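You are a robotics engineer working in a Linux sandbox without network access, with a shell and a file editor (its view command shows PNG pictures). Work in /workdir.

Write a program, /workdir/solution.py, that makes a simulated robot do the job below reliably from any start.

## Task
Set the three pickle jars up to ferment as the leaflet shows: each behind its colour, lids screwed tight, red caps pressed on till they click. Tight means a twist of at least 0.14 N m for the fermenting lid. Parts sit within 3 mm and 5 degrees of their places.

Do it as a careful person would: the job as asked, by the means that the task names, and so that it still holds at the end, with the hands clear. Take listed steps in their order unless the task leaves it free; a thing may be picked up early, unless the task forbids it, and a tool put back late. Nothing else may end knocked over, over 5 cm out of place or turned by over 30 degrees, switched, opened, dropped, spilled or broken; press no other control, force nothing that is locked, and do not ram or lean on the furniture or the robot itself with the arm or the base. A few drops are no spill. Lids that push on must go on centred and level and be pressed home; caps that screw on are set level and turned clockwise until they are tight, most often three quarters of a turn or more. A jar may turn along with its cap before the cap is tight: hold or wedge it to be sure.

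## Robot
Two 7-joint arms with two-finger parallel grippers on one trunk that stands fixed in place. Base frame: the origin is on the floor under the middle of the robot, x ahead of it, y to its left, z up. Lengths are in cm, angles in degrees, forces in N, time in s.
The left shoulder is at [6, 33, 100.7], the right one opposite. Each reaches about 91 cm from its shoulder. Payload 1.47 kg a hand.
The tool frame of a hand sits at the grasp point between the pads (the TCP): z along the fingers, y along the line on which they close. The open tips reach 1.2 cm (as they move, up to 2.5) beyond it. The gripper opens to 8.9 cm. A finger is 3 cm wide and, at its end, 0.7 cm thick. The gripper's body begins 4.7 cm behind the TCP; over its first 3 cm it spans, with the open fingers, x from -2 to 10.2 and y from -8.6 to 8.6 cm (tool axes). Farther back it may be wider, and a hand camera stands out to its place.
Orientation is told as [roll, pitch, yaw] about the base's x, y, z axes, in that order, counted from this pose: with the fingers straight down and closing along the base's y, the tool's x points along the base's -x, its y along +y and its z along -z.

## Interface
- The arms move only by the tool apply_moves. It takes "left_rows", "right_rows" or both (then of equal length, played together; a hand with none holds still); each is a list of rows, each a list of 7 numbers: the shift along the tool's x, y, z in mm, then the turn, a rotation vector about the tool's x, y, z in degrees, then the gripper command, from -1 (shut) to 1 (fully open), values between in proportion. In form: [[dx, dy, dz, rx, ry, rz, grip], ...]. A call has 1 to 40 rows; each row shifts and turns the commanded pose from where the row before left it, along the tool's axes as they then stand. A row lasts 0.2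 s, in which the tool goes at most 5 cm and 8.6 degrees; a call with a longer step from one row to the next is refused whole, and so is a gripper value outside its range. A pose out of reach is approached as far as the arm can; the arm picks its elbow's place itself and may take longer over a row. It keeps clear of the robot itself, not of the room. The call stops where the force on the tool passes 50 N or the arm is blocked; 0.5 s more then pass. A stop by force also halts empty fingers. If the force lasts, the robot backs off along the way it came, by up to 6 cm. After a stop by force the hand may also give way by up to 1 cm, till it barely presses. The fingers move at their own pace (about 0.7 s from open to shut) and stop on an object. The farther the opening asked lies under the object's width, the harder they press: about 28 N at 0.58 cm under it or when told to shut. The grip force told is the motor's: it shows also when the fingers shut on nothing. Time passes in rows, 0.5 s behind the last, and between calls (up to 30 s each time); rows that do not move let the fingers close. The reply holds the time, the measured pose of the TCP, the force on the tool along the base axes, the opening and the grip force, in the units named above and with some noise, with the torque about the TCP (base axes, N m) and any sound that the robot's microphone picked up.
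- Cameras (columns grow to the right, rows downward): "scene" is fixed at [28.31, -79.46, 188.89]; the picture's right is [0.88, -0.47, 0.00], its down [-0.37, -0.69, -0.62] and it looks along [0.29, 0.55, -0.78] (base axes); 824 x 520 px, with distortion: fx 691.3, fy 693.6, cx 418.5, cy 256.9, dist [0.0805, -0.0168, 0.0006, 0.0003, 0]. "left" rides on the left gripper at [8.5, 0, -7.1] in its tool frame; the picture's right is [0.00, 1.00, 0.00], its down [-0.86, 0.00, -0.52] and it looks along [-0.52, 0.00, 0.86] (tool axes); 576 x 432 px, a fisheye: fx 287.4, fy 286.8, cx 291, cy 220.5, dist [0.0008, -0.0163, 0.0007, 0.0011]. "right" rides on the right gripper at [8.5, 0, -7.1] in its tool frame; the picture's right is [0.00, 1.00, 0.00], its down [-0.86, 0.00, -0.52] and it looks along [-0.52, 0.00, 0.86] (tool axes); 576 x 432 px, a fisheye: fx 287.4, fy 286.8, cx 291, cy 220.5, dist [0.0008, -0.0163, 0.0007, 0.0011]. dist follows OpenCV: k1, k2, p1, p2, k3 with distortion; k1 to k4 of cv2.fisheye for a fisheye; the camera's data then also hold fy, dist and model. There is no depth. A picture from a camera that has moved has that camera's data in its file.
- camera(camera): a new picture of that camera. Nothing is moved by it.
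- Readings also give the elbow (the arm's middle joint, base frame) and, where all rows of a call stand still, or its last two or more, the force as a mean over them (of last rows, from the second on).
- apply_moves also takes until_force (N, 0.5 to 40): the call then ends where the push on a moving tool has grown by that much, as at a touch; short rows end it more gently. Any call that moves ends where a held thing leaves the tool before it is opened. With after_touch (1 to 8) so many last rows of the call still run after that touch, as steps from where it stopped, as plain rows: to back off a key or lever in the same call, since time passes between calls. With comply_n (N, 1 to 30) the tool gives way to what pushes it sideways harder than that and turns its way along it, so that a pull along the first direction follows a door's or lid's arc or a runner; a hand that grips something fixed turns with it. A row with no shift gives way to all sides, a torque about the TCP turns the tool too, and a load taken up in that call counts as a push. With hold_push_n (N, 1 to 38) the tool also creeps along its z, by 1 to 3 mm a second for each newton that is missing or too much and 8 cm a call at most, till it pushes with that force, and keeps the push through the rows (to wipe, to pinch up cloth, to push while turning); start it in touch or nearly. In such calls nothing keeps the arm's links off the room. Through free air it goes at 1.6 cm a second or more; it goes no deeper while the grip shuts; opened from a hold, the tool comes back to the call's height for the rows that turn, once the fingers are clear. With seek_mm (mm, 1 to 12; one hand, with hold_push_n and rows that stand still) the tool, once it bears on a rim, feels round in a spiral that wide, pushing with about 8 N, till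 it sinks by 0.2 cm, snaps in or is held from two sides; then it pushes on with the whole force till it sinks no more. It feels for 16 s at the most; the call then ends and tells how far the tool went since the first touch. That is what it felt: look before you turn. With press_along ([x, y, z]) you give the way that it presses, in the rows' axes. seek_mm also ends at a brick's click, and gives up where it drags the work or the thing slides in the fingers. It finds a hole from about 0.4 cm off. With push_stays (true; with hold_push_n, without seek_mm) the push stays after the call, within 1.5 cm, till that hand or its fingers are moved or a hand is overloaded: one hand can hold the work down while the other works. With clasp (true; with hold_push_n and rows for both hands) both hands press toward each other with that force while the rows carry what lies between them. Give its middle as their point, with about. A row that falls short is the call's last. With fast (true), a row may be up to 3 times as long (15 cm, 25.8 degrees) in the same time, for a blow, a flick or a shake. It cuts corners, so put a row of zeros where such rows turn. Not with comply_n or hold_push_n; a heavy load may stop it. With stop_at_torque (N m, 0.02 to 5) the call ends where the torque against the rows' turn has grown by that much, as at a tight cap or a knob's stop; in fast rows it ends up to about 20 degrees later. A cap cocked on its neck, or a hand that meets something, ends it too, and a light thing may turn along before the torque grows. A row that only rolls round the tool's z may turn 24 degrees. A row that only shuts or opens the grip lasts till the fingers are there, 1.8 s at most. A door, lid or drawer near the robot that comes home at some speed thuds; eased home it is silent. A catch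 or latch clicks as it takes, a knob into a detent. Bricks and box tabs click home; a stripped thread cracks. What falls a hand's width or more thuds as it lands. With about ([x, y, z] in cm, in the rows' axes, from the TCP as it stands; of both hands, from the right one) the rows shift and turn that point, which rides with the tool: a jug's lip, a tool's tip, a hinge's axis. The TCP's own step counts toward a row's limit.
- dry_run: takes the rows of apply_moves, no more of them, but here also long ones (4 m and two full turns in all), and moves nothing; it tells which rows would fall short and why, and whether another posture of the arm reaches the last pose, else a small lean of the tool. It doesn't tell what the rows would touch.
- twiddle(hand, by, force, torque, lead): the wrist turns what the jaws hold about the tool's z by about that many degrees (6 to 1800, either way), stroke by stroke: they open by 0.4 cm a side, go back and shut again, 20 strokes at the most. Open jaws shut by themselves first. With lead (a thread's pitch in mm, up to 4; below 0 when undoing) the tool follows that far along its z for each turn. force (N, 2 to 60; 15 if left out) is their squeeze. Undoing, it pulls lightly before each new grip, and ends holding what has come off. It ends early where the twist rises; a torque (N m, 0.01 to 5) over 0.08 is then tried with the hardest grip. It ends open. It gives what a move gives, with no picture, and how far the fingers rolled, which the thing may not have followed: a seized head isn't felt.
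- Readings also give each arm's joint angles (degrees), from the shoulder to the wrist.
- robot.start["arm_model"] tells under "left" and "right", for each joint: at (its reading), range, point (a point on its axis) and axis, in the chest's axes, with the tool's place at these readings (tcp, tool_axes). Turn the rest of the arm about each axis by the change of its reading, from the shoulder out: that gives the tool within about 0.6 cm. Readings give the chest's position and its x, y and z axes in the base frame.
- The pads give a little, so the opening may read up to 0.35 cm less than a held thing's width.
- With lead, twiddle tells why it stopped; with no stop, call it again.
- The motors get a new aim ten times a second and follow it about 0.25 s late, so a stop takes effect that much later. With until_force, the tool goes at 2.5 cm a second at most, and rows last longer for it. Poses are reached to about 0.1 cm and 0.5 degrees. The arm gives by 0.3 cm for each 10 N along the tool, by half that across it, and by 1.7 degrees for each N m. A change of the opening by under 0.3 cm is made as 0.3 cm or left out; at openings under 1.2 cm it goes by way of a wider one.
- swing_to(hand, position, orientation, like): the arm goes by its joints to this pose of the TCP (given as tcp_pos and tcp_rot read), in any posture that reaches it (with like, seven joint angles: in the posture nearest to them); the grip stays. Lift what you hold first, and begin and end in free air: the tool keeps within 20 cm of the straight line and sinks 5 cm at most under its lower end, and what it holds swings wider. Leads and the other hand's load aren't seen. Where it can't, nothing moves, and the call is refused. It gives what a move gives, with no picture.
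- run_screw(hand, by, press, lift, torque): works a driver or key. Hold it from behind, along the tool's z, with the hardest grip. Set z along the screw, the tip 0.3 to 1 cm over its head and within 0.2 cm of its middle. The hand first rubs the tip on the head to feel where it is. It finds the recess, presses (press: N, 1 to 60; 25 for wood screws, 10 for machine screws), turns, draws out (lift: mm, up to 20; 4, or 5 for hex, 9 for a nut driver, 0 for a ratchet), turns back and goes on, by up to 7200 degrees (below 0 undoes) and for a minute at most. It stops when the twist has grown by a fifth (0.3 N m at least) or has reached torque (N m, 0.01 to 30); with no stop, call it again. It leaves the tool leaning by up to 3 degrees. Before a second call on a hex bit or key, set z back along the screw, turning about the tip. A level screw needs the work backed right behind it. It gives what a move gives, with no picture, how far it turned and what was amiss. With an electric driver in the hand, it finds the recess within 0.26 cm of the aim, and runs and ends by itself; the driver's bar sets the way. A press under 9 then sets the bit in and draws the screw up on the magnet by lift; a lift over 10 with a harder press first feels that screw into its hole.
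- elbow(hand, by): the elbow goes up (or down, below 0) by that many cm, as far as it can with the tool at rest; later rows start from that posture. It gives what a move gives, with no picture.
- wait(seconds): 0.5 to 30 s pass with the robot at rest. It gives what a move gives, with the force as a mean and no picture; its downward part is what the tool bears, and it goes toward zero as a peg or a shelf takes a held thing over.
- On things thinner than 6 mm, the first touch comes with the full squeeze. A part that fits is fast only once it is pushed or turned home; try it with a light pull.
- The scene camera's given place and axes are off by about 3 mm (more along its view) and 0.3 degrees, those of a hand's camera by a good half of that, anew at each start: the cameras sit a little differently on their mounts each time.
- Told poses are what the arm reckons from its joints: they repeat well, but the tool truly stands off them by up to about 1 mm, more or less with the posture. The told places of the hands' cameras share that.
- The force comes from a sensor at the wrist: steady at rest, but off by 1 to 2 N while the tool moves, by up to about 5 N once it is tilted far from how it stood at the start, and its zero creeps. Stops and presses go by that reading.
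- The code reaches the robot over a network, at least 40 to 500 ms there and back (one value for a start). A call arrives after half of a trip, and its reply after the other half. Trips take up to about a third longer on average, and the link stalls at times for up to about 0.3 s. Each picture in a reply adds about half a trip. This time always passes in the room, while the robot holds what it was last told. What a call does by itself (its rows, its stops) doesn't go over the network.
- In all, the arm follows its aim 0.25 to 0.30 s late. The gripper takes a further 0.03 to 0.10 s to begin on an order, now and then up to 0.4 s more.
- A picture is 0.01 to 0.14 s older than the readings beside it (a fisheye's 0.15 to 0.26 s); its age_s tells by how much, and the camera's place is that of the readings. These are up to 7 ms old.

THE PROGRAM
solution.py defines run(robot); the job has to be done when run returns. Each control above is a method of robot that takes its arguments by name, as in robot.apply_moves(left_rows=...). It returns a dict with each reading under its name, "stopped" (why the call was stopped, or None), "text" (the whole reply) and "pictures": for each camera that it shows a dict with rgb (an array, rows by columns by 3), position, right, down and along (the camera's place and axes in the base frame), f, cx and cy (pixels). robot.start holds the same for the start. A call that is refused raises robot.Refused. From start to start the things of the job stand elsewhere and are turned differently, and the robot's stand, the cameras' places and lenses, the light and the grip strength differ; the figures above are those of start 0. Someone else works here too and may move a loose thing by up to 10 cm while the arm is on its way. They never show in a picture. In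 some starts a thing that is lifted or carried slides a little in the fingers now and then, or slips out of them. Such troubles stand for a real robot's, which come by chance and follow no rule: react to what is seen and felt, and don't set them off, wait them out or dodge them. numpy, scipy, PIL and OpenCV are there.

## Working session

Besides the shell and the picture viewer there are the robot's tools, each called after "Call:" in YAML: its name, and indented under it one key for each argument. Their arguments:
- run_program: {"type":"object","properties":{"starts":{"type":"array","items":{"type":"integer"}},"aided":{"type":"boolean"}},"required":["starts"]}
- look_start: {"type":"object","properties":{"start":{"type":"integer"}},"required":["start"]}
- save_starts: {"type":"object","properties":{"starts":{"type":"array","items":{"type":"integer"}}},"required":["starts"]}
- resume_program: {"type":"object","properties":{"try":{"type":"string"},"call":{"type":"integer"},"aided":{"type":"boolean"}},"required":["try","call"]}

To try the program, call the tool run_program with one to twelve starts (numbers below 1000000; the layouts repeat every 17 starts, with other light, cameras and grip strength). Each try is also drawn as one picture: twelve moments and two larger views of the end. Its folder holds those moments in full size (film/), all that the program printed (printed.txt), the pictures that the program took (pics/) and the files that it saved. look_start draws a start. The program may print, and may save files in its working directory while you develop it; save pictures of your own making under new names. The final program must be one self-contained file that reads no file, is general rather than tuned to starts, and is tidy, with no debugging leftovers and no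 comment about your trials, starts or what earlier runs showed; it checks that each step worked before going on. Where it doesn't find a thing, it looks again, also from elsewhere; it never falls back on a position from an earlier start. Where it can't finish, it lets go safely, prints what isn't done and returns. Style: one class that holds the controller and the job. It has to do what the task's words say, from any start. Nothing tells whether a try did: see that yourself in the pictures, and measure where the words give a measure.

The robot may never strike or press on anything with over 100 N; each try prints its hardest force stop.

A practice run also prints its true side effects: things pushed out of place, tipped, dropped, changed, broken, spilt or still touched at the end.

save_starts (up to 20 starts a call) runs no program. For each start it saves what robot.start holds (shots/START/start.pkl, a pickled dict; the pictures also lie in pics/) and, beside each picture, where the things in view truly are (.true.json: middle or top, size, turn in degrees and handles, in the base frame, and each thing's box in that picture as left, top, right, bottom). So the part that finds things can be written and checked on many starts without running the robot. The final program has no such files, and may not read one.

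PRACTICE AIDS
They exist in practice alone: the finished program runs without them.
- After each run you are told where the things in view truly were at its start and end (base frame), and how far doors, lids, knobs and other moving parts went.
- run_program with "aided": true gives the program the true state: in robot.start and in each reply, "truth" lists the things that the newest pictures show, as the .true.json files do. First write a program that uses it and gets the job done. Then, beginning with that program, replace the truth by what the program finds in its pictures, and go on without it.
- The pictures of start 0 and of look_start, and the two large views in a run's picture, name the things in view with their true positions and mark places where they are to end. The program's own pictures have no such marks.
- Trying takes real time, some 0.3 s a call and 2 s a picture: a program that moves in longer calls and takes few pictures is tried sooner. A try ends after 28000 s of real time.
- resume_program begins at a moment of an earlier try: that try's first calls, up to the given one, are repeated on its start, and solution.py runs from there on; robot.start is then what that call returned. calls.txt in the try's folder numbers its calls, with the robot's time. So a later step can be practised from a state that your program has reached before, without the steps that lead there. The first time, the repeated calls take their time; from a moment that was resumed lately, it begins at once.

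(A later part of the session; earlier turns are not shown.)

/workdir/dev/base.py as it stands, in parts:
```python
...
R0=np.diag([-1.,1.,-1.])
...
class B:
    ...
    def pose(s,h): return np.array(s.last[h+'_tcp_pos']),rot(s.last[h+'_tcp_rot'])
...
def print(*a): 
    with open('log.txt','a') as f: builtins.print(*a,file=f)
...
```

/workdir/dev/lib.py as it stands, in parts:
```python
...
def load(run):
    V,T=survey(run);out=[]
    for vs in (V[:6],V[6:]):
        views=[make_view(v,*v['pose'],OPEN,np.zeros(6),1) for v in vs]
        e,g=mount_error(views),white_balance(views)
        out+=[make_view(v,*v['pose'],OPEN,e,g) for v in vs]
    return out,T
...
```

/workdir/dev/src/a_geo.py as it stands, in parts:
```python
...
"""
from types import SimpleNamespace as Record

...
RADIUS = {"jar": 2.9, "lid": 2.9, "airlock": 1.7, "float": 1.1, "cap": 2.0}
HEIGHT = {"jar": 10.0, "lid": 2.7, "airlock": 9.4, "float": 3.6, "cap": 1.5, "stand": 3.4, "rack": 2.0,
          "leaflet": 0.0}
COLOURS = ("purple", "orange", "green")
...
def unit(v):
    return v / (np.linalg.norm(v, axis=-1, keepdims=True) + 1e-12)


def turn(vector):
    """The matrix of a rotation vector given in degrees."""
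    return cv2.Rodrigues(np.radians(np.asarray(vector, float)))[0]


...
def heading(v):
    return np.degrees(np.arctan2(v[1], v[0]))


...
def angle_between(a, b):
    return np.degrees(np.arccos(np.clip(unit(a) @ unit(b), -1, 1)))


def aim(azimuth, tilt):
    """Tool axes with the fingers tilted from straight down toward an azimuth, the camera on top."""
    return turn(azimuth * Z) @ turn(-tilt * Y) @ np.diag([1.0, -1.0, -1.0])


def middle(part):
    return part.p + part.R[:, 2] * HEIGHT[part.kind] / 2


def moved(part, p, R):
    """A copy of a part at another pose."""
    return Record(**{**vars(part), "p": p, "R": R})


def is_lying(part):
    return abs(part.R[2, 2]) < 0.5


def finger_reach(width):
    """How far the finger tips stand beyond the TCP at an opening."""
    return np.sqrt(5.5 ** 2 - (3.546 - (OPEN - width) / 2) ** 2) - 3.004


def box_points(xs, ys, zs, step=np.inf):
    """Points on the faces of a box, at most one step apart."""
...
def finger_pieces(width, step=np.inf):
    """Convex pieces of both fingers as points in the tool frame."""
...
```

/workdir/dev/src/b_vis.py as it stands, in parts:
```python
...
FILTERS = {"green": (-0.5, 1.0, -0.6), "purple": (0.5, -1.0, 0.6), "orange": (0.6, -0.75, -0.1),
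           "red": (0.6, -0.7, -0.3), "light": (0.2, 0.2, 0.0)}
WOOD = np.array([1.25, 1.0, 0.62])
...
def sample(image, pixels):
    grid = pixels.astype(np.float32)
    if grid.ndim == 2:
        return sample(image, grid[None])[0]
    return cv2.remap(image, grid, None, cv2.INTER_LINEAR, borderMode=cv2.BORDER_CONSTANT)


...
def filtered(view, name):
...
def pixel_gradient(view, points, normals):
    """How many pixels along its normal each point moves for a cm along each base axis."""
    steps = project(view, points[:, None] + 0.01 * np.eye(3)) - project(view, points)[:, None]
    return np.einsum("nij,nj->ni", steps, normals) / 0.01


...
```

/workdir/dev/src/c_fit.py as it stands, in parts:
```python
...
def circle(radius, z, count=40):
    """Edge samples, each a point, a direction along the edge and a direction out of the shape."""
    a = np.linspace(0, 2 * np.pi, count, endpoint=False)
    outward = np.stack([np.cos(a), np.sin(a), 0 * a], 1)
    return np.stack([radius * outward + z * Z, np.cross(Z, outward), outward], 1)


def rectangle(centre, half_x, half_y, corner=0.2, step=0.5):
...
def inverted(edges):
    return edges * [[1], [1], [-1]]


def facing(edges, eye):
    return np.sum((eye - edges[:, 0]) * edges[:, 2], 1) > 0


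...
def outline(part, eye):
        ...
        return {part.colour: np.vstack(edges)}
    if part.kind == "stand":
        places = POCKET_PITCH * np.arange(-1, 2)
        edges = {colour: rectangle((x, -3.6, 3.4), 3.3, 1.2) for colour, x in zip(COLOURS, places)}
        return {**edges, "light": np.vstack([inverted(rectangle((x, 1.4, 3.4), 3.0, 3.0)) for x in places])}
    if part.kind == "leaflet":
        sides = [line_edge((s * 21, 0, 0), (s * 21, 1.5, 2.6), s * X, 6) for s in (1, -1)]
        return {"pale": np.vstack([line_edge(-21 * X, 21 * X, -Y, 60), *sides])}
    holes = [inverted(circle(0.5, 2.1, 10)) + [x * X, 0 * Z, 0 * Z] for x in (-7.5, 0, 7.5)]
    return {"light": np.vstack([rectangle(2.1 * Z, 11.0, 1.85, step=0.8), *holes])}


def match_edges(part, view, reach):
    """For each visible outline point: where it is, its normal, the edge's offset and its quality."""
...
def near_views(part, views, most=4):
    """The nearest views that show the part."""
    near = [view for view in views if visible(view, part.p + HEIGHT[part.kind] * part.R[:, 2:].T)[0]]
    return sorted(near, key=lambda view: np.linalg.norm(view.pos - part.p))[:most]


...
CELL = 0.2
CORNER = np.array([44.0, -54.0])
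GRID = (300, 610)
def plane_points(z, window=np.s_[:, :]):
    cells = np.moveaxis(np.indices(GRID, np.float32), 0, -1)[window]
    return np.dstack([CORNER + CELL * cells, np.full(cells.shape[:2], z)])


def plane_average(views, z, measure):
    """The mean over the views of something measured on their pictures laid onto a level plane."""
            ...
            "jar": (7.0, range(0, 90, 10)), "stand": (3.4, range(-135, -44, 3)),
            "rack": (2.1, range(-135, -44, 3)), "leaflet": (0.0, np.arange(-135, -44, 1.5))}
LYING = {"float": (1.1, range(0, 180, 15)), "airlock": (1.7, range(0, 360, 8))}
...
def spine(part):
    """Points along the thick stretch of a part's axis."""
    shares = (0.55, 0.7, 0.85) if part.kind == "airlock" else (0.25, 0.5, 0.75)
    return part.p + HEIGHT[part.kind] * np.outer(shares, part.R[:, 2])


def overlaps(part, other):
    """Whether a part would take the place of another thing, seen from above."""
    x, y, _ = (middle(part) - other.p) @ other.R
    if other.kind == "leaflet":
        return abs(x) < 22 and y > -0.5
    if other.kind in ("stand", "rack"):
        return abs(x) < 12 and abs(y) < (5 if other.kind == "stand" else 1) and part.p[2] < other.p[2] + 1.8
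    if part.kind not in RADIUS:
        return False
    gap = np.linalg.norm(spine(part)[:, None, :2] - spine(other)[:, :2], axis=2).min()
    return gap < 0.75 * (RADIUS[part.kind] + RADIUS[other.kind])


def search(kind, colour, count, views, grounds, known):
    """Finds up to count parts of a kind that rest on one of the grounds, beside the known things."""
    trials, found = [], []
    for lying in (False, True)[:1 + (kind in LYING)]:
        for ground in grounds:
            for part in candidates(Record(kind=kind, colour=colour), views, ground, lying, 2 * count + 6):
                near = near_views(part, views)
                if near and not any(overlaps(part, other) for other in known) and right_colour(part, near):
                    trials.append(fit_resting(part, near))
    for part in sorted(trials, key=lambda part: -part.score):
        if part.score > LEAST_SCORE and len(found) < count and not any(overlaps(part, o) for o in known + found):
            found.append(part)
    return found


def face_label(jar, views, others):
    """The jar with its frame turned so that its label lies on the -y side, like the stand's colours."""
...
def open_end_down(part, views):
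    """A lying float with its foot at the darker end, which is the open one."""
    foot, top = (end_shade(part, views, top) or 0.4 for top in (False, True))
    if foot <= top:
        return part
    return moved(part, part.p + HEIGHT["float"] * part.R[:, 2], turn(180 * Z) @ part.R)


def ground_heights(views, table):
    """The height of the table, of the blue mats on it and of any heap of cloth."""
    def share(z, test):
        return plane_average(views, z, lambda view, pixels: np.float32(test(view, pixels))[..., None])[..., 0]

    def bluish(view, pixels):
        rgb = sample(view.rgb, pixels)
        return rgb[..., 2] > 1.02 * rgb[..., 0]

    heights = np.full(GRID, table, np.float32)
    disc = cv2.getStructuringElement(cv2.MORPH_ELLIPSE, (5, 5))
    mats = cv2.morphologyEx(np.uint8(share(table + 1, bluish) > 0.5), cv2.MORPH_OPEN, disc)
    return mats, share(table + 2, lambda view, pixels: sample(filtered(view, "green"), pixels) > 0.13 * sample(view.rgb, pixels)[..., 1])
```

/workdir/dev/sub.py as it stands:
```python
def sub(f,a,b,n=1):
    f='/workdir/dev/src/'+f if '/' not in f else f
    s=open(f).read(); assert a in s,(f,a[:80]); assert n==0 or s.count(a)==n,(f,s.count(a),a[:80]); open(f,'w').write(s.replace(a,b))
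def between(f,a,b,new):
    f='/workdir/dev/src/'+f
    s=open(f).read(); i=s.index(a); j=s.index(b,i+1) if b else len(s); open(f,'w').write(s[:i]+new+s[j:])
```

View /workdir/dev/a.png

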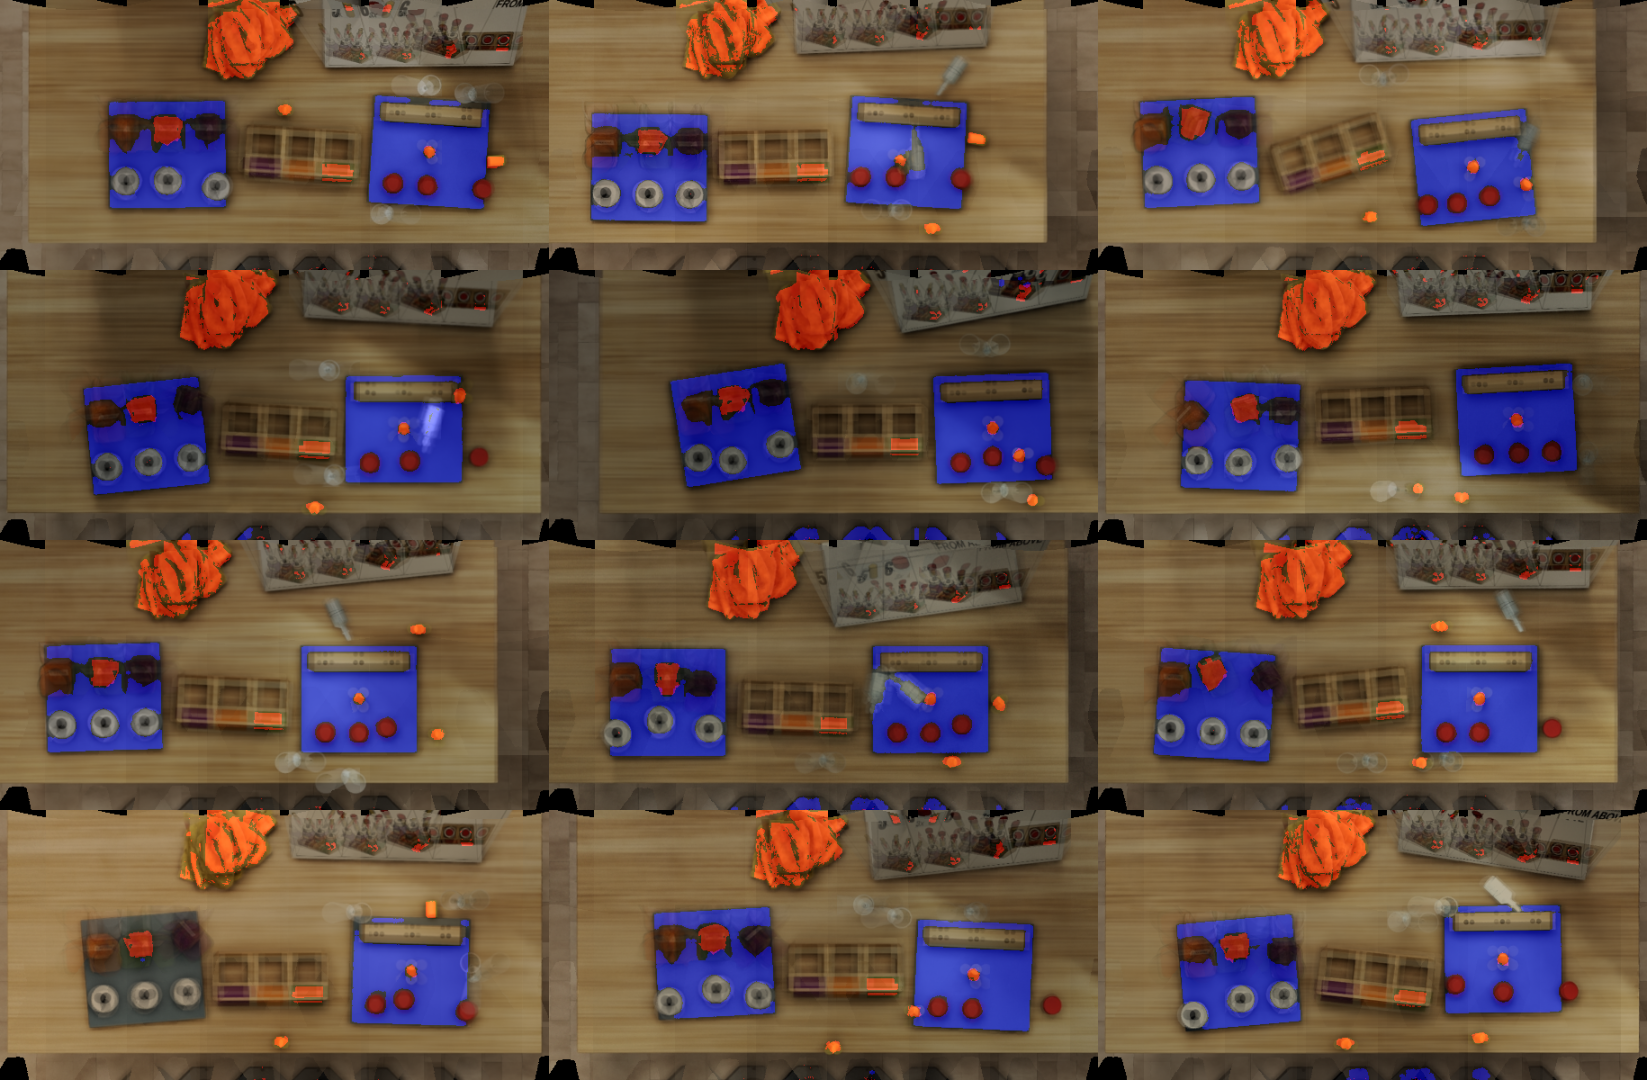

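```bash
cd /workdir && python3 - <<'E'
import sys; sys.path.insert(0,'dev')
from sub import *
sub('a_geo.py','"leaflet": 0.0}','"mat": 1.0, "leaflet": 0.0}')
sub('a_geo.py','from types import','from functools import lru_cache\nfrom itertools import permutations, product\nfrom types import')
sub('b_vis.py','"light": (0.2, 0.2, 0.0)}','"light": (0.2, 0.2, 0.0), "warm": (0.4, 0.0, -0.4)}')
sub('c_fit.py','''    holes = [inv''','''    if part.kind == "mat":
        top, foot = (rectangle(z * Z, 13.0, 12.0, step=1.0) for z in (1, 0))
        return {"warm": inverted(np.vstack([top[~facing(top, eye)], foot[facing(foot, eye)]]))}
    holes = [inv''')
sub('c_fit.py','''"rack": (2.1, range(-135, -44, 3)), "leaflet": (0.0, np.arange(-135, -44, 1.5))}''','''"rack": (2.1, range(-135, -44, 3)), "mat": (1.0, range(0, 180, 3)),
            "leaflet": (0.0, np.arange(-135, -44, 1.5))}''')
between('c_fit.py','def overlaps','def search','''def overlaps(part, other):
    """Whether a part would take the place of another thing, seen from above."""
    x, y, _ = (middle(part) - other.p) @ other.R
    if other.kind == "leaflet":
        return abs(x) < 22 and y > -0.5
    if other.kind == "mat":
        return part.kind == "mat" and np.hypot(x, y) < 23
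    if part.kind not in RADIUS:
        return False
    if other.kind in ("stand", "rack"):
        return abs(x) < 12 and abs(y) < (5 if other.kind == "stand" else 1) and part.p[2] < other.p[2] + 1.8
    gap = np.linalg.norm(spine(part)[:, None, :2] - spine(other)[:, :2], axis=2).min()
    return gap < 0.75 * (RADIUS[part.kind] + RADIUS[other.kind])


''')
between('c_fit.py','def ground_heights',None,'''def cloth_heaps(views, table):
    """The cells of the table that heaps of yellow cloth cover."""
    def yellow(view, pixels):
        return np.float32(sample(filtered(view, "green"), pixels) > 0.13 * sample(view.rgb, pixels)[..., 1])[..., None]

    share = cv2.blur(plane_average(views, table + 2, yellow), (9, 9))
    return cv2.morphologyEx(np.uint8(share > 0.4), cv2.MORPH_OPEN, disc(4.5)) > 0


def disc(radius):
    return cv2.getStructuringElement(cv2.MORPH_ELLIPSE, (2 * int(round(radius / CELL)) + 1,) * 2)

''')
E
cat > dev/src/d_plan.py <<'E'

# ---------------------------------------------------------------- room for the hand

SHOULDER = {"left": np.array([6.0, 33.0, 100.7]), "right": np.array([6.0, -33.0, 100.7])}
LONGEST_STRETCH, WIDEST_TWIST = 63.8, 150.0
JAW_ROOM = 0.9
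MARGINS = (0.2, 0.6, 1.2, 2.0)
SLABS = {"stand": (12.5, 5.5), "rack": (11.0, 1.85), "mat": (13.0, 12.0)}


def solids(part):
    """Convex pieces of a thing as points in the base frame."""
    def drum(radius, z0, z1):
        return np.vstack([circle(radius, z, 16)[:, 0] for z in (z0, (z0 + z1) / 2, z1)])

    if part.kind in SLABS:
        x, y = SLABS[part.kind]
        pieces = [box_points((-x, x), (-y, y), (0, HEIGHT[part.kind]))]
    elif part.kind == "jar":
        corners = box_points((-2.1, 2.1), (-2.1, 2.1), (0, 0))[::2]
        pieces = [np.vstack([drum(0.8, 0, 8.3) + corner for corner in corners]), drum(2.6, 8.3, 10)]
    elif part.kind == "lid":
        pieces = [drum(2.9, 0, 1.7), drum(1.0, 1.7, 2.7)]
    elif part.kind == "airlock":
        pieces = [drum(0.7, 0, 3.1), drum(1.7 if is_lying(part) else 1.9, 3.1, 9.4)]
    else:
        pieces = [drum(RADIUS[part.kind], 0, HEIGHT[part.kind])]
    return [part.p + piece @ part.R.T for piece in pieces]


def height_maps(floor, things):
    """How high things stand over each cell, widened by each of the margins."""
    heights = floor.copy()
    for thing in things:
        if thing.kind == "leaflet":
            x, y, _ = np.moveaxis((plane_points(0) - thing.p) @ thing.R, -1, 0)
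            slope = thing.p[2] + np.minimum(1.0 + 1.9 * y, 28)
            heights = np.float32(np.where((np.abs(x) < 22) & (y > -0.3), np.maximum(slope, heights), heights))
            continue
        for piece in solids(thing):
            hull = cv2.convexHull(np.round((piece[:, 1::-1] - CORNER[::-1]) / CELL).astype(np.int32))
            heights = np.maximum(heights, cv2.fillConvexPoly(np.zeros_like(heights), hull, piece[:, 2].max()))
    return np.stack([cv2.dilate(heights, disc(margin)) for margin in MARGINS], -1)


def depths(maps, points):
    """For each margin, how far the points would have to rise to be clear."""
    cells = np.clip(((points[:, :2] - CORNER) / CELL + 0.5).astype(int), 0, np.array(GRID) - 1)
    return (maps[cells[:, 0], cells[:, 1]] - points[:, 2:]).max(0)


@lru_cache(maxsize=None)
def hand_points(*widths):
    """Points on the fingers at these openings, and a little outside the hand, camera and wrist."""
    boxes = [((-2.5, 3.5), (-5.4, 5.4), (-10, -4.3), 1.5), ((-4.2, 4.2), (-4.9, 4.9), (-21, -8), 2),
             ((-6, -4), (-2, 2), (-12, -7.7), 2), ((4, 11.3), (-2.3, 2.3), (-13, -6), 2),
             ((-6, 6), (-6, 6), (-32, -20), 2.4)]
    return np.vstack([box_points(*box) for box in boxes] + [p for w in widths for p in finger_pieces(w, 0.9)])


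def wrist_frame(hand, p, z):
    """The tool axes at which the last joint is at its middle, and the place of the wrist."""
    flange = p - 24.7 * z
    outward = unit((flange - SHOULDER[hand]) * [1, 1, 0]) + 0.5 * Z
    x = unit(outward - (outward @ z) * z)
    return np.array([x, np.cross(z, x), z]).T, flange - 7.6 * x


def posture(hand, p, R):
    """How far the arm is stretched, and how far its last joint is twisted."""
    frame, wrist = wrist_frame(hand, p, R[:, 2])
    return np.linalg.norm(wrist - SHOULDER[hand]), heading(R[:, 0] @ frame)


def pose_cost(hand, p, R, width, maps, rise=7.0):
    """The price of gripping or letting go at a pose; infinite where the hand cannot be."""
    stretch, twist = posture(hand, p, R)
    if stretch > LONGEST_STRETCH or abs(twist) > WIDEST_TWIST:
        return np.inf
    stretch = max(stretch, posture(hand, p + rise * Z, R)[0])
    if stretch > LONGEST_STRETCH:
        return np.inf
    points = p + hand_points(width, width + JAW_ROOM) @ R.T
    if R[2, 2] > -0.7:
        points = np.vstack([points, wrist_frame(hand, p, R[:, 2])[1] + box_points((-6, 6), (-6, 6), (-6, -6), 2.4)])
    blocked = depths(maps, points) > -0.1
    if blocked[0]:
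        return np.inf
    return blocked @ [0, 6, 2, 0.7] + 0.3 * max(stretch - 60, 0) ** 2 + (twist / 70) ** 2


# ---------------------------------------------------------------- grasps

# The height on a part down to which the pads reach, and the leans of the hand from its axis.
PAD_DOWN_TO = {"jar": 4.8, "lid": 0.3, "airlock": 5.5, "float": 2.1, "cap": 0.28}
UPRIGHT_LEANS = {"jar": (0, 8, 16, 24, 32, 42), "lid": (0, 8, 16, 24, 32, 40), "cap": (0, 8, 16, 24, 32, 40),
                 "airlock": (28, 18, 38, 8, 48, 0, 60), "float": (12, 0, 24, 34, 44)}
LYING_LEANS = {"airlock": (72, 82, 62, 92, 102, 114, 126, 136), "float": (90, 82, 98, 106, 74, 116, 126)}


def hold(part, lean, spin):
    """The part's pose in the tool frame when the hand leans from its axis and is spun round it."""
    R = aim(spin, lean).T
    axis, forward = R[:, 2], np.cross(R[:, 2], Y)
    radius = RADIUS[part.kind]

    def pad_extent(direction):
        return 1.25 * abs(direction[0]) + 1.65 * abs(direction[2]) + 0.25 * np.abs(direction).max()

    foot = (finger_reach(2 * radius) - 1.9) * Z - (pad_extent(axis) + PAD_DOWN_TO[part.kind]) * axis
    if is_lying(part):
        past_axis = radius - 0.3 - (radius + 1.2) * abs(np.sin(np.radians(spin)))
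        foot = foot + max(pad_extent(forward) - past_axis, 0) * forward
    return moved(part, foot, R)


def tool_pose(held, p, R):
    """Where the tool is when the part that it holds is at a pose."""
    return p - R @ held.R.T @ held.p, R @ held.R.T


def grasps(part, maps):
    """Every way for either hand to take a part, cheapest first."""
    if is_lying(part):
        leans, spins = LYING_LEANS[part.kind], (0, -8, 8, -16, 16)[:5 if part.kind == "airlock" else 3]
    else:
        leans, spins = UPRIGHT_LEANS[part.kind], range(0, 360, 90 if part.kind == "jar" else 15)
    found = []
    for lean, spin in product(leans, spins):
        held = hold(part, lean, spin)
        p, R = tool_pose(held, part.p, part.R)
        for hand in SHOULDER:
            cost = pose_cost(hand, p, R, 2 * RADIUS[part.kind], maps) + ((lean - leans[0]) / 18) ** 2 + 25 * abs(R[2, 1])
            if cost < np.inf:
                found.append(Record(part=part, hand=hand, lean=lean, held=held, cost=cost))
    return sorted(found, key=lambda grasp: grasp.cost)


def distinct(options):
    """The cheapest of the grasps that leave a part in the same hand in the same way."""
    firsts = {}
    for grasp in options:
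        firsts.setdefault((grasp.hand, grasp.lean, grasp.part.kind == "jar" and id(grasp)), grasp)
    return list(firsts.values())


def best_move(options, p, attitudes, maps):
    """The cheapest pair of a grasp and an attitude in which to set the part down at p, or None."""
    best = None
    for grasp in distinct(options):
        if best and grasp.cost >= best.cost:
            break
        for R in attitudes:
            tool = tool_pose(grasp.held, p, R)
            if tool[1][2, 2] < 0.3:
                cost = grasp.cost + pose_cost(grasp.hand, *tool, 2 * RADIUS[grasp.part.kind], maps, 5.0)
                if cost < (best.cost if best else np.inf):
                    best = Record(grasp=grasp, p=p, R=R, cost=cost)
    return best


def spun(step):
    return [turn(angle * Z) for angle in range(0, 360, step)]


def route(hand, start, end, cloud, maps, level, room):
    """Poses from one to another that keep some points of the tool frame over everything, but low."""
    (p0, R0), (p1, R1) = start, end
    twists = posture(hand, p0, R0)[1], posture(hand, p1, R1)[1]
    turning = max(abs(twists[1] - twists[0]), angle_between(R0[:, 2], R1[:, 2]))
    distance, best = np.linalg.norm((p1 - p0)[:2]), None
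    for bow in (0, 5, -5, 10, -10) if distance > 6 else (0,):
        shares = np.linspace(0, 1, 2 + int(max(np.hypot(distance, 3 * bow) / 1.2, turning / 4)))
        poses = []
        for s in shares:
            p = p0 + s * (p1 - p0) + bow * np.sin(np.pi * s) * unit(np.cross(Z, p1 - p0))
            frame = wrist_frame(hand, p, unit((1 - s) * R0[:, 2] + s * R1[:, 2]))[0]
            R = frame @ turn((twists[0] + s * (twists[1] - twists[0])) * Z)
            poses.append((p + max(depths(maps, p + cloud @ R.T)[level] + room, 0) * Z, R))
        heights = roof(shares, np.array([p[2] for p, _ in poses]))
        poses = [(np.r_[p[:2], z], R) for (p, R), z in zip(poses, heights)]
        excess = max(posture(hand, *pose)[0] for pose in poses) - LONGEST_STRETCH
        cost = heights.max() + 0.3 * abs(bow) + 20 * max(excess, 0)
        if best is None or cost < best[0]:
            best = cost, poses
    return best[1] + [end]


def roof(x, y):
    """The lowest arch over some points."""
    corners = [0]
    while corners[-1] < len(x) - 1:
        i = corners[-1]
        corners.append(i + 1 + int(np.argmax((y[i + 1:] - y[i]) / (x[i + 1:] - x[i]))))
    return np.interp(x, x[corners], y[corners])

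E
cat > dev/t3.py <<'E'
import sys,time; sys.path.insert(0,'dev')
import lib; from lib import *
SEAT={'jar':1.0,'lid':10.0,'airlock':10.5,'float':18.0,'cap':18.7}
for s in range(12):
    run=f'009_start{s}';K=pickle.load(open(f'runs/{run}/found.pkl','rb'))
    if not any(k.kind=='mat' for k in K):
        views,T=load(run);M=search('mat',None,2,views,[74],K);print([(m.p,round(m.score,2)) for m in M],cloth_heaps(views,74).sum()*.04)
        J=[k for k in K if k.kind=='jar']
        K=[face_label(k,views,J) if k.kind=='jar' else open_end_down(k,views) if k.kind=='float' and is_lying(k) else k for k in K]+M
        pickle.dump(K,open(f'runs/{run}/found.pkl','wb'))
    st=[k for k in K if k.kind=='stand'][0];floor=np.full(GRID,73.92,np.float32);t0=time.time()
    print('==',s)
    for kind in SEAT:
        P=[k for k in K if k.kind==kind];K=[k for k in K if k.kind!=kind];o=''
        goals=[st.p+st.R@[8.2*(i-1),1.4,SEAT[kind]] for i in range(3)]
        for p in P:
            maps=height_maps(floor,K+[q for q in P if q is not p]);G=grasps(p,maps);o+=f" {np.round(middle(p)[:2])}{'L' if is_lying(p) else ''}"+('' if G else ' NOPICK')
            for i,g in enumerate(goals):
                if kind=='jar' and COLOURS[i]!=p.colour: continue
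                m=best_move(G,g,[st.R] if kind=='jar' else spun(15),maps)
                o+=f" {m.grasp.hand[0]}{m.grasp.lean}:{m.cost:.0f}" if m else ' --'
        K+=[moved(P[0],g-(3*Z if kind=='float' else 0),st.R) for g in goals]
        print('  ',kind,o)
    print(round(time.time()-t0,1))
E
export OMP_NUM_THREADS=1 OPENBLAS_NUM_THREADS=1; python3 dev/t3.py
```

```text
[(array([ 70.07, -27.49,  73.8 ]), np.float64(0.64)), (array([69.53, 30.71, 73.91]), np.float64(0.58))] 251.4
== 0
   jar  [76. 22.] l8:3 [75. 40.] l16:4 [76. 31.] l24:5
   lid  [63. 40.] l8:10 l16:10 l24:11 [64. 31.] l8:9 l16:10 l24:11 [62. 20.] l8:9 l16:10 l24:10
   airlock  [ 83. -37.] r38:0 r28:0 r28:0 [ 84. -26.] r38:0 r28:0 r28:0 [ 57. -18.] l28:0 r28:0 l28:0
   float  [80.  5.] NOPICK -- -- -- [ 70. -27.] r34:2 r24:0 r24:0 [ 68. -42.]L r74:2 r74:2 r98:2
   cap  [ 62. -39.] -- -- -- [ 63. -20.] -- -- -- [ 63. -27.] -- -- --
1.3
[(array([ 70.03, -11.59,  73.75]), np.float64(0.65)), (array([66.66, 45.67, 73.75]), np.float64(0.55))] 130.0
== 1
   jar  [73. 36.] l0:3 [73. 55.] l8:3 [73. 46.] l8:3
   lid  [61. 46.] l0:9 l8:9 l8:9 [61. 55.] l8:9 l8:9 l8:9 [61. 37.] l0:9 l8:9 l8:9
   airlock  [57. -9.] l28:0 l28:0 l28:0 [ 87. -21.]L -- -- -- [ 71. -14.]L NOPICK -- -- --
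   float  [ 53. -17.] l12:0 l12:0 l12:0 [ 73. -27.]L r82:3 r82:2 r90:2 [ 68. -10.] l24:0 l24:0 l24:0
   cap  [ 64. -24.] -- -- -- [64. -1.] -- -- -- [64. -9.] -- -- --
1.4
[(array([70.09, 45.37, 73.75]), np.float64(0.64)), (array([ 66.67, -15.5 ,  73.84]), np.float64(0.58))] 150.04
== 2
   jar  [76. 36.] l8:1 [76. 55.] l16:10 [77. 46.] l24:3
   lid  [64. 54.] l0:9 l8:9 l16:11 [65. 36.] l8:9 l8:10 l16:11 [64. 45.] l0:9 l8:10 l16:11
   airlock  [ 72. -27.]L NOPICK -- -- -- [ 54. -27.] l28:0 l28:0 l28:0 [86.  5.] NOPICK -- -- --
   float  [56.  7.] l12:0 l12:0 l24:0 [ 67. -16.] l24:1 l24:1 l24:1 [ 63. -27.] l44:3 l44:3 r34:2
   cap  [58. -5.] -- -- -- [ 59. -12.] -- -- -- [ 60. -19.] -- -- --
1.7
[(array([ 68.51, -21.85,  73.77]), np.float64(0.58)), (array([67.02, 35.38, 73.9 ]), np.float64(0.55))] 258.6
== 3
   jar  [75. 26.] l8:3 [72. 45.] l8:3 [73. 36.] l16:4
   lid  [62. 26.] l8:9 l8:10 l16:11 [61. 35.] l8:9 l8:10 l16:11 [60. 44.] l8:9 l8:10 l16:11
   airlock  [ 69. -27.]L r92:2 r92:2 r92:2 [58. -6.] l28:0 r28:0 r28:0 [82. -5.] r38:0 r38:0 r38:0
   float  [51. -2.] l12:0 l24:0 r24:0 [ 69. -22.] r34:2 r24:1 r24:0 [ 76. -34.] r34:6 r24:2 r24:2
   cap  [ 61. -23.] -- -- -- [ 61. -14.] -- -- -- [ 62. -39.] -- -- --
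1.8
[(array([69.38, 26.46, 73.62]), np.float64(0.61)), (array([ 68.76, -30.76,  73.74]), np.float64(0.55))] 249.8
== 4
   jar  [77. 18.] l16:4 [73. 35.] l24:8 [75. 27.] --
   lid  [61. 27.] l8:10 l16:11 l24:12 [62. 35.] l8:10 l16:11 l24:12 [65. 16.] l8:9 l16:10 l24:11
   airlock  [ 86. -30.] r38:0 r38:0 r38:0 [ 55. -33.] r28:0 r28:0 r28:0 [79. -1.] l28:6 l28:6 l28:6
   float  [ 69. -31.] r24:1 r24:0 r12:0 [ 62. -37.] r24:1 r24:0 r12:0 [ 53. -40.] r24:1 r24:0 r12:0
   cap  [ 60. -42.] -- -- -- [ 62. -31.] -- -- -- [ 61. -24.] -- -- --
1.4
[(array([ 70.61, -25.13,  73.84]), np.float64(0.72)), (array([66.99, 36.22, 73.94]), np.float64(0.45))] 262.16
== 5
   jar  [73. 27.] l16:4 [71. 47.] l8:10 [73. 35.] --
   lid  [61. 36.] l8:9 l16:10 l32:12 [61. 46.] l8:9 l16:10 l32:12 [62. 26.] l8:9 l16:10 l32:12
   airlock  [ 79. -40.] r48:1 r38:0 r28:0 [ 62. -41.] r48:1 r38:0 r28:0 [55.  3.] l28:0 l28:0 l28:0
   float  [ 53. -13.] l24:0 l24:0 r24:1 [ 71. -25.] r44:3 r34:2 r24:1 [55. -3.] l24:0 l24:0 r24:1
   cap  [ 63. -26.] -- -- -- [ 64. -33.] -- -- -- [ 63. -18.] -- -- --
1.4
[(array([ 68.52, -11.86,  73.81]), np.float64(0.73)), (array([68.95, 44.81, 73.95]), np.float64(0.36))] 156.8
== 6
   jar  [75. 36.] l8:3 [75. 54.] l16:4 [75. 45.] l8:3
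   lid  [63. 36.] l0:9 l0:9 l8:10 [63. 54.] l0:9 l0:9 l8:9 [63. 45.] l0:9 l0:9 l8:9
   airlock  [52. -9.] l28:0 l28:0 r28:0 [55.  2.] l28:0 l28:0 r28:0 [86. -8.]L NOPICK -- -- --
   float  [ 61. -29.] l44:3 r34:3 r24:1 [ 69. -12.] l24:0 l24:0 l24:0 [ 84. -25.] -- r34:3 r34:2
   cap  [ 61. -12.] -- -- -- [ 62. -18.] -- -- -- [61. -4.] -- -- --
1.5
[(array([67.77, 41.48, 73.78]), np.float64(0.61)), (array([ 68.46, -16.88,  73.78]), np.float64(0.55))] 257.12
== 7
   jar  [72. 34.] l0:2 [74. 51.] l8:3 [74. 41.] l0:5
   lid  [64. 43.] l0:9 l8:9 l8:9 [62. 32.] l0:9 l8:9 l8:9 [61. 52.] l0:9 l8:9 l8:9
   airlock  [ 71. -11.]L r82:8 r82:7 r82:7 [70. -5.]L NOPICK -- -- -- [55.  7.] l28:0 l28:0 l28:0
   float  [ 68. -32.] r44:3 r34:2 r24:0 [ 55. -22.] l12:0 l12:0 l12:0 [ 69. -17.] l34:2 r34:2 r24:0
   cap  [ 61. -17.] -- -- -- [ 63. -24.] -- -- -- [61. -9.] -- -- --
1.5
[(array([ 68.58, -16.88,  73.79]), np.float64(0.63)), (array([67.25, 42.02, 73.78]), np.float64(0.57))] 251.04
== 8
   jar  [74. 30.] l8:1 [74. 51.] l8:9 [75. 43.] --
   lid  [61. 33.] l0:9 l8:10 l16:10 [61. 42.] l0:9 l8:10 l16:10 [62. 52.] l0:9 l8:9 l16:10
   airlock  [ 88. -24.]L -- -- -- [55.  8.] l28:0 l28:0 r28:0 [55. -9.] l28:0 l28:0 r28:0
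   float  [ 69. -17.] l34:2 l34:2 r24:1 [85. -8.] r44:4 r44:3 r34:3 [54. -4.] l12:0 l12:0 l24:0
   cap  [ 62. -33.] -- -- -- [ 61. -17.] -- -- -- [61. -9.] -- -- --
1.4
[(array([68.42, 36.17, 73.79]), np.float64(0.46)), (array([ 68.06, -23.44,  73.83]), np.float64(0.4))] 144.0
== 9
   jar  [76. 27.] l16:2 [74. 46.] l8:3 [74. 37.] l8:3
   lid  [62. 45.] l0:9 l8:9 l8:10 [63. 26.] l0:10 l8:10 l8:11 [62. 36.] l0:9 l8:9 l8:10
   airlock  [ 66. -38.] r38:0 r28:0 r28:0 [ 81. -10.] r38:0 r28:0 r28:0 [ 83. -34.] r38:0 r28:0 r28:0
   float  [52.  5.] l12:0 l12:0 l24:0 [ 82. -28.]L -- -- -- [ 68. -23.] r34:2 r24:1 r24:0
   cap  [ 61. -16.] -- -- -- [ 62. -22.] -- -- -- [ 59. -36.] -- -- --
1.3
[(array([69.83, 31.14, 73.87]), np.float64(0.62)), (array([ 67.14, -26.41,  73.84]), np.float64(0.6))] 172.48
== 10
   jar  [75. 22.] l8:5 [75. 41.] l8:3 [76. 31.] l24:5
   lid  [64. 31.] l8:9 l16:10 l24:11 [63. 21.] l8:10 l16:10 l24:11 [61. 41.] l8:9 l16:10 l24:11
   airlock  [ 81. -26.] r28:0 r28:0 r28:0 [83. -3.] r38:5 r38:5 r38:5 [80. -9.] r28:3 r28:3 r28:3
   float  [51.  5.] l12:0 l24:0 r24:0 [ 59. -13.] l12:0 l24:0 r24:0 [ 67. -26.] r34:2 r24:0 r24:0
   cap  [ 61. -44.] -- -- -- [ 60. -26.] -- -- -- [ 60. -19.] -- -- --
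1.3
[(array([ 70.8 , -22.04,  73.87]), np.float64(0.68)), (array([67.7 , 36.6 , 73.82]), np.float64(0.51))] 242.88
== 11
   jar  [73. 27.] l0:2 [73. 46.] l8:3 [74. 37.] l8:3
   lid  [63. 27.] l0:9 l8:9 l16:11 [62. 36.] l0:9 l8:9 l16:11 [58. 47.] l0:9 l8:9 l16:11
   airlock  [ 85. -22.]L -- -- -- [80. -0.] r38:1 r38:1 r38:1 [82. -8.] r38:0 r38:0 r38:0
   float  [ 71. -22.] r34:2 r24:0 r12:0 [ 53. -17.] l12:0 l12:0 r12:0 [52. 13.] l12:0 l12:0 r12:0
   cap  [ 64. -37.] -- -- -- [ 65. -12.] -- -- -- [ 63. -22.] -- -- --
1.3
```

```bash
cd /workdir && cat > dev/t1.py <<'E'
import sys,time; sys.path.insert(0,'dev')
import lib; from lib import *
for s in (0,3,5,6,9):
    run=f'009_start{s}';views,T=load(run);K=pickle.load(open(f'runs/{run}/found.pkl','rb'))
    for m in K:
        if m.kind=='mat':
            m=moved(m,np.r_[m.p[:2],73.95],m.R);D={}
            for v in near_views(m,views):
                P,n,o,q=match_edges(m,v,8);L=(P-m.p)@m.R
                for l,g,oo,qq in zip(L,pixel_gradient(v,P,n)@m.R,o,q):
                    i=0 if abs(l[0])>12.99 else 1
                    if qq>.5: D.setdefault((i,int(np.sign(l[i])),round(l[2])),[]).append(l[i]+oo/g[i])
            print(m.p,round(heading(m.R[:,0])),{k:round(float(np.median(v)),2) for k,v in sorted(D.items())})
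E
python3 dev/t1.py
```

```text
[ 70.07 -27.49  73.95] 87 {(0, -1, 0): -13.02, (0, -1, 1): -12.95, (0, 1, 1): 12.94, (1, -1, 0): -11.98, (1, -1, 1): -11.98, (1, 1, 0): 12.02, (1, 1, 1): 11.91}
[69.53 30.71 73.95] 90 {(0, -1, 0): -12.99, (0, -1, 1): -12.89, (0, 1, 0): 12.96, (0, 1, 1): 12.94, (1, -1, 0): -11.96, (1, -1, 1): -11.97, (1, 1, 0): 11.95, (1, 1, 1): 11.92}
[ 68.51 -21.85  73.95] 90 {(0, -1, 0): -13.02, (0, -1, 1): -12.9, (0, 1, 0): 12.91, (0, 1, 1): 12.93, (1, -1, 0): -12.03, (1, -1, 1): -11.88, (1, 1, 1): 11.99}
[67.02 35.38 73.95] 96 {(0, -1, 0): -12.91, (0, -1, 1): -12.95, (0, 1, 0): 12.94, (0, 1, 1): 12.95, (1, -1, 0): -12.01, (1, -1, 1): -11.98, (1, 1, 0): 11.99, (1, 1, 1): 12.0}
[ 70.61 -25.13  73.95] 93 {(0, -1, 0): -13.02, (0, -1, 1): -12.91, (0, 1, 0): 12.95, (0, 1, 1): 12.96, (1, -1, 0): -12.01, (1, -1, 1): -12.02, (1, 1, 0): 12.02, (1, 1, 1): 11.91}
[66.99 36.22 73.95] 87 {(0, -1, 0): -12.8, (0, -1, 1): -13.07, (0, 1, 0): 13.02, (0, 1, 1): 12.91, (1, -1, 0): -12.02, (1, -1, 1): -11.99, (1, 1, 1): 11.98}
[ 68.52 -11.86  73.95] 90 {(0, -1, 1): -12.97, (0, 1, 1): 12.96, (1, -1, 0): -12.0, (1, -1, 1): -11.93, (1, 1, 1): 11.96}
[68.95 44.81 73.95] 90 {(0, -1, 0): -12.67, (0, -1, 1): -12.83, (0, 1, 1): 12.9, (1, -1, 0): -11.95, (1, -1, 1): -11.98, (1, 1, 0): 12.02, (1, 1, 1): 11.9}
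[68.42 36.17 73.95] 96 {(0, -1, 0): -12.9, (0, -1, 1): -12.91, (0, 1, 0): 12.92, (0, 1, 1): 12.85, (1, -1, 0): -12.02, (1, -1, 1): -11.83, (1, 1, 0): 12.02, (1, 1, 1): 11.88}
[ 68.06 -23.44  73.95] 90 {(0, -1, 0): -13.03, (0, -1, 1): -12.88, (0, 1, 0): 13.01, (0, 1, 1): 12.95, (1, -1, 0): -11.95, (1, -1, 1): -12.45, (1, 1, 1): 11.96}
```

```bash
cd /workdir && ls runs/007_start12 runs/007_start12/pics | head -50; df -h /workdir | tail -1; cat runs/007_start12/log.txt | cut -c1-260 | tail -32; python3 - <<'E'
import pickle
d=pickle.load(open('shots/0/start.pkl','rb'));print(d.keys())
E
grep -h -i "twid\|torq\|seek" runs/00[56]_start12/*.txt | cut -c1-400 | head -20
```

```text
runs/007_start12:
calls.txt
cam001.pkl
cam002.pkl
cam003.pkl
cam004.pkl
cam005.pkl
cam006.pkl
cam007.pkl
cam008.pkl
cam009.pkl
cam010.pkl
cam011.pkl
cam012.pkl
cam013.pkl
cam014.pkl
cam015.pkl
cam016.pkl
cam017.pkl
cam018.pkl
cam019.pkl
film
film.png
log.txt
pics
printed.txt
solution.py

runs/007_start12/pics:
086_left.json
086_left.png
087_scene.json
087_scene.png
091_left.json
091_left.png
096_left.json
096_left.png
099_left.json
099_left.png
104_left.json
104_left.png
128_left.json
128_left.png
130_left.json
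130_left.png
135_left.json
135_left.png
139_left.json
139_left.png
143_left.json
/dev/vda        252G  1.9G   80G   3% /
   TRUTH dust cap [70.4, 14.1, 94.6] -90.0 1 [93.8, 95.4]
push [70.27, 14.17, 96.57] [0.3, 10.5, 159.7] F [0.3, -0.4, 5.0] T [0.0, -0.08, 0.01] w 3.96 27.8  239.4 
   TRUTH dust cap [70.5, 14.0, 94.5] -90.0 3 [93.7, 95.4]
push [70.26, 14.16, 96.54] [0.4, 10.6, 159.7] F [0.0, -0.5, 5.5] T [-0.06, -0.07, 0.01] w 3.96 28.0  240.6 
   TRUTH dust cap [70.5, 14.0, 94.5] -90.0 4 [93.6, 95.4]
push [70.19, 14.22, 95.99] [0.3, 10.1, 159.7] F [-0.1, -0.1, 0.0] T [0.03, -0.02, 0.01] w 3.96 27.9  241.8 
   TRUTH dust cap [70.4, 14.0, 94.0] -90.0 5 [93.0, 95.0]
push [70.19, 14.22, 95.99] [0.3, 10.1, 159.7] F [-0.2, -0.2, 0.1] T [0.05, -0.03, 0.01] w 3.96 27.7  243.1 
   TRUTH dust cap [70.4, 14.0, 94.0] -90.0 5 [93.0, 95.0]
push [70.17, 14.21, 95.88] [0.3, 10.1, 159.7] F [0.1, -0.2, 0.1] T [0.05, 0.01, 0.01] w 3.96 27.6  244.3 
   TRUTH dust cap [70.4, 14.0, 93.9] -90.0 5 [92.9, 94.9]
push [70.19, 14.21, 95.77] [0.3, 10.1, 159.7] F [0.2, -0.1, 0.2] T [0.04, 0.03, 0.0] w 3.96 28.0  245.6 
   TRUTH dust cap [70.4, 14.0, 93.8] -90.0 5 [92.8, 94.7]
push [70.19, 14.21, 95.72] [0.3, 10.1, 159.7] F [-0.1, -0.2, 1.4] T [0.05, 0.02, 0.0] w 3.96 27.2  246.8 
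   TRUTH dust cap [70.4, 14.0, 93.7] -90.0 5 [92.7, 94.7]
push [70.2, 14.21, 95.71] [0.3, 10.2, 159.7] F [-0.4, 0.0, 3.3] T [0.02, 0.05, 0.0] w 3.96 27.3  248.1 
   TRUTH dust cap [70.4, 14.0, 93.7] -90.0 5 [92.7, 94.7]
push [70.21, 14.2, 95.7] [0.3, 10.2, 159.7] F [-0.7, 0.1, 4.6] T [0.02, 0.06, 0.0] w 3.96 28.1  249.3 
   TRUTH dust cap [70.4, 14.0, 93.7] -90.0 5 [92.7, 94.7]
push [70.21, 14.2, 95.7] [0.3, 10.2, 159.7] F [-0.7, 0.0, 4.6] T [0.03, 0.06, 0.0] w 3.96 27.7  250.6 
   TRUTH dust cap [70.4, 14.0, 93.7] -90.0 5 [92.7, 94.7]
push [70.18, 14.25, 95.66] [0.3, 10.3, 159.7] F [-0.7, 0.1, 6.0] T [0.05, 0.03, 0.01] w 3.96 27.8  251.8 
   TRUTH dust cap [70.4, 14.1, 93.6] -90.0 5 [92.6, 94.6]
push [70.23, 14.26, 95.65] [0.2, 10.3, 159.7] F [-0.8, 0.3, 6.9] T [0.04, 0.01, 0.01] w 3.96 28.0  253.1 
   TRUTH dust cap [70.4, 14.1, 93.6] -90.0 5 [92.6, 94.6]
push [70.28, 14.25, 95.61] [0.2, 10.4, 159.7] F [-0.8, 0.4, 7.9] T [0.08, -0.03, 0.01] w 3.96 27.7  254.5 
   TRUTH dust cap [70.5, 14.1, 93.6] -90.0 3 [92.7, 94.5]
rel [70.22, 14.26, 95.61] [0.3, 10.3, 159.7] F [-0.2, 0.3, 5.9] T [0.02, 0.07, 0.0] w 3.96 27.8  255.6 
jaws [70.2, 14.27, 95.6] [0.3, 10.1, 159.7] F [-0.2, 0.4, 0.7] T [-0.03, -0.02, -0.01] w 5.53 0.0  257.0 
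rel [70.12, 14.16, 100.17] [0.3, 10.1, 159.7] F [0.3, 0.2, -0.1] T [0.0, 0.04, -0.01] w 5.53 0.0  258.5 
   TRUTH dust cap [70.5, 14.0, 93.6] -91.0 0 [92.8, 94.3]
   TRUTH airlock [70.5, 14.0, 89.2] 167.0 0 [84.5, 93.9]
dict_keys(['stopped', 'text', 'time', 'left_tcp_pos', 'left_tcp_rot', 'left_contact_force', 'left_ft_torque', 'left_width', 'left_grasp_force', 'left_joint angles', 'left_elbow', 'right_tcp_pos', 'right_tcp_rot', 'right_contact_force', 'right_ft_torque', 'right_width', 'right_grasp_force', 'right_joint angles', 'right_elbow', 'chest position', 'chest axes', 'pictures', 'arm_model'])
seek [70.5, 14.09, 82.05] [-0.2, 14.9, 177.2] F [-0.7, -0.5, -1.2] T [-0.02, 0.01, -0.01] w 5.8 27.8 stopped in row 10 (left hand): it sank and bears again, or is held from two sides; the commanded pose is now the measured one 45.4 {'the left tool went since the first touch': [-0.1, -0.03, -2.11], 'stopped in row 10 (left hand)': 'it sank and bears again, or is held from two sides; the commanded p
66 128.7 s twiddle
left_ft_torque: [0.03, 0.03, 0.01]
right_ft_torque: [-0.05, -0.02, -0.03]
twiddle [70.43, 14.15, 85.84] [-0.2, -0.6, 135.0] F [0.1, -0.1, 0.2] T [0.01, 0.02, 0.01] w 7.05 0.1 the twist at the wrist rose to the torque asked for 128.7 {'fingers rolled': 349.0, 'strokes': 5}
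```

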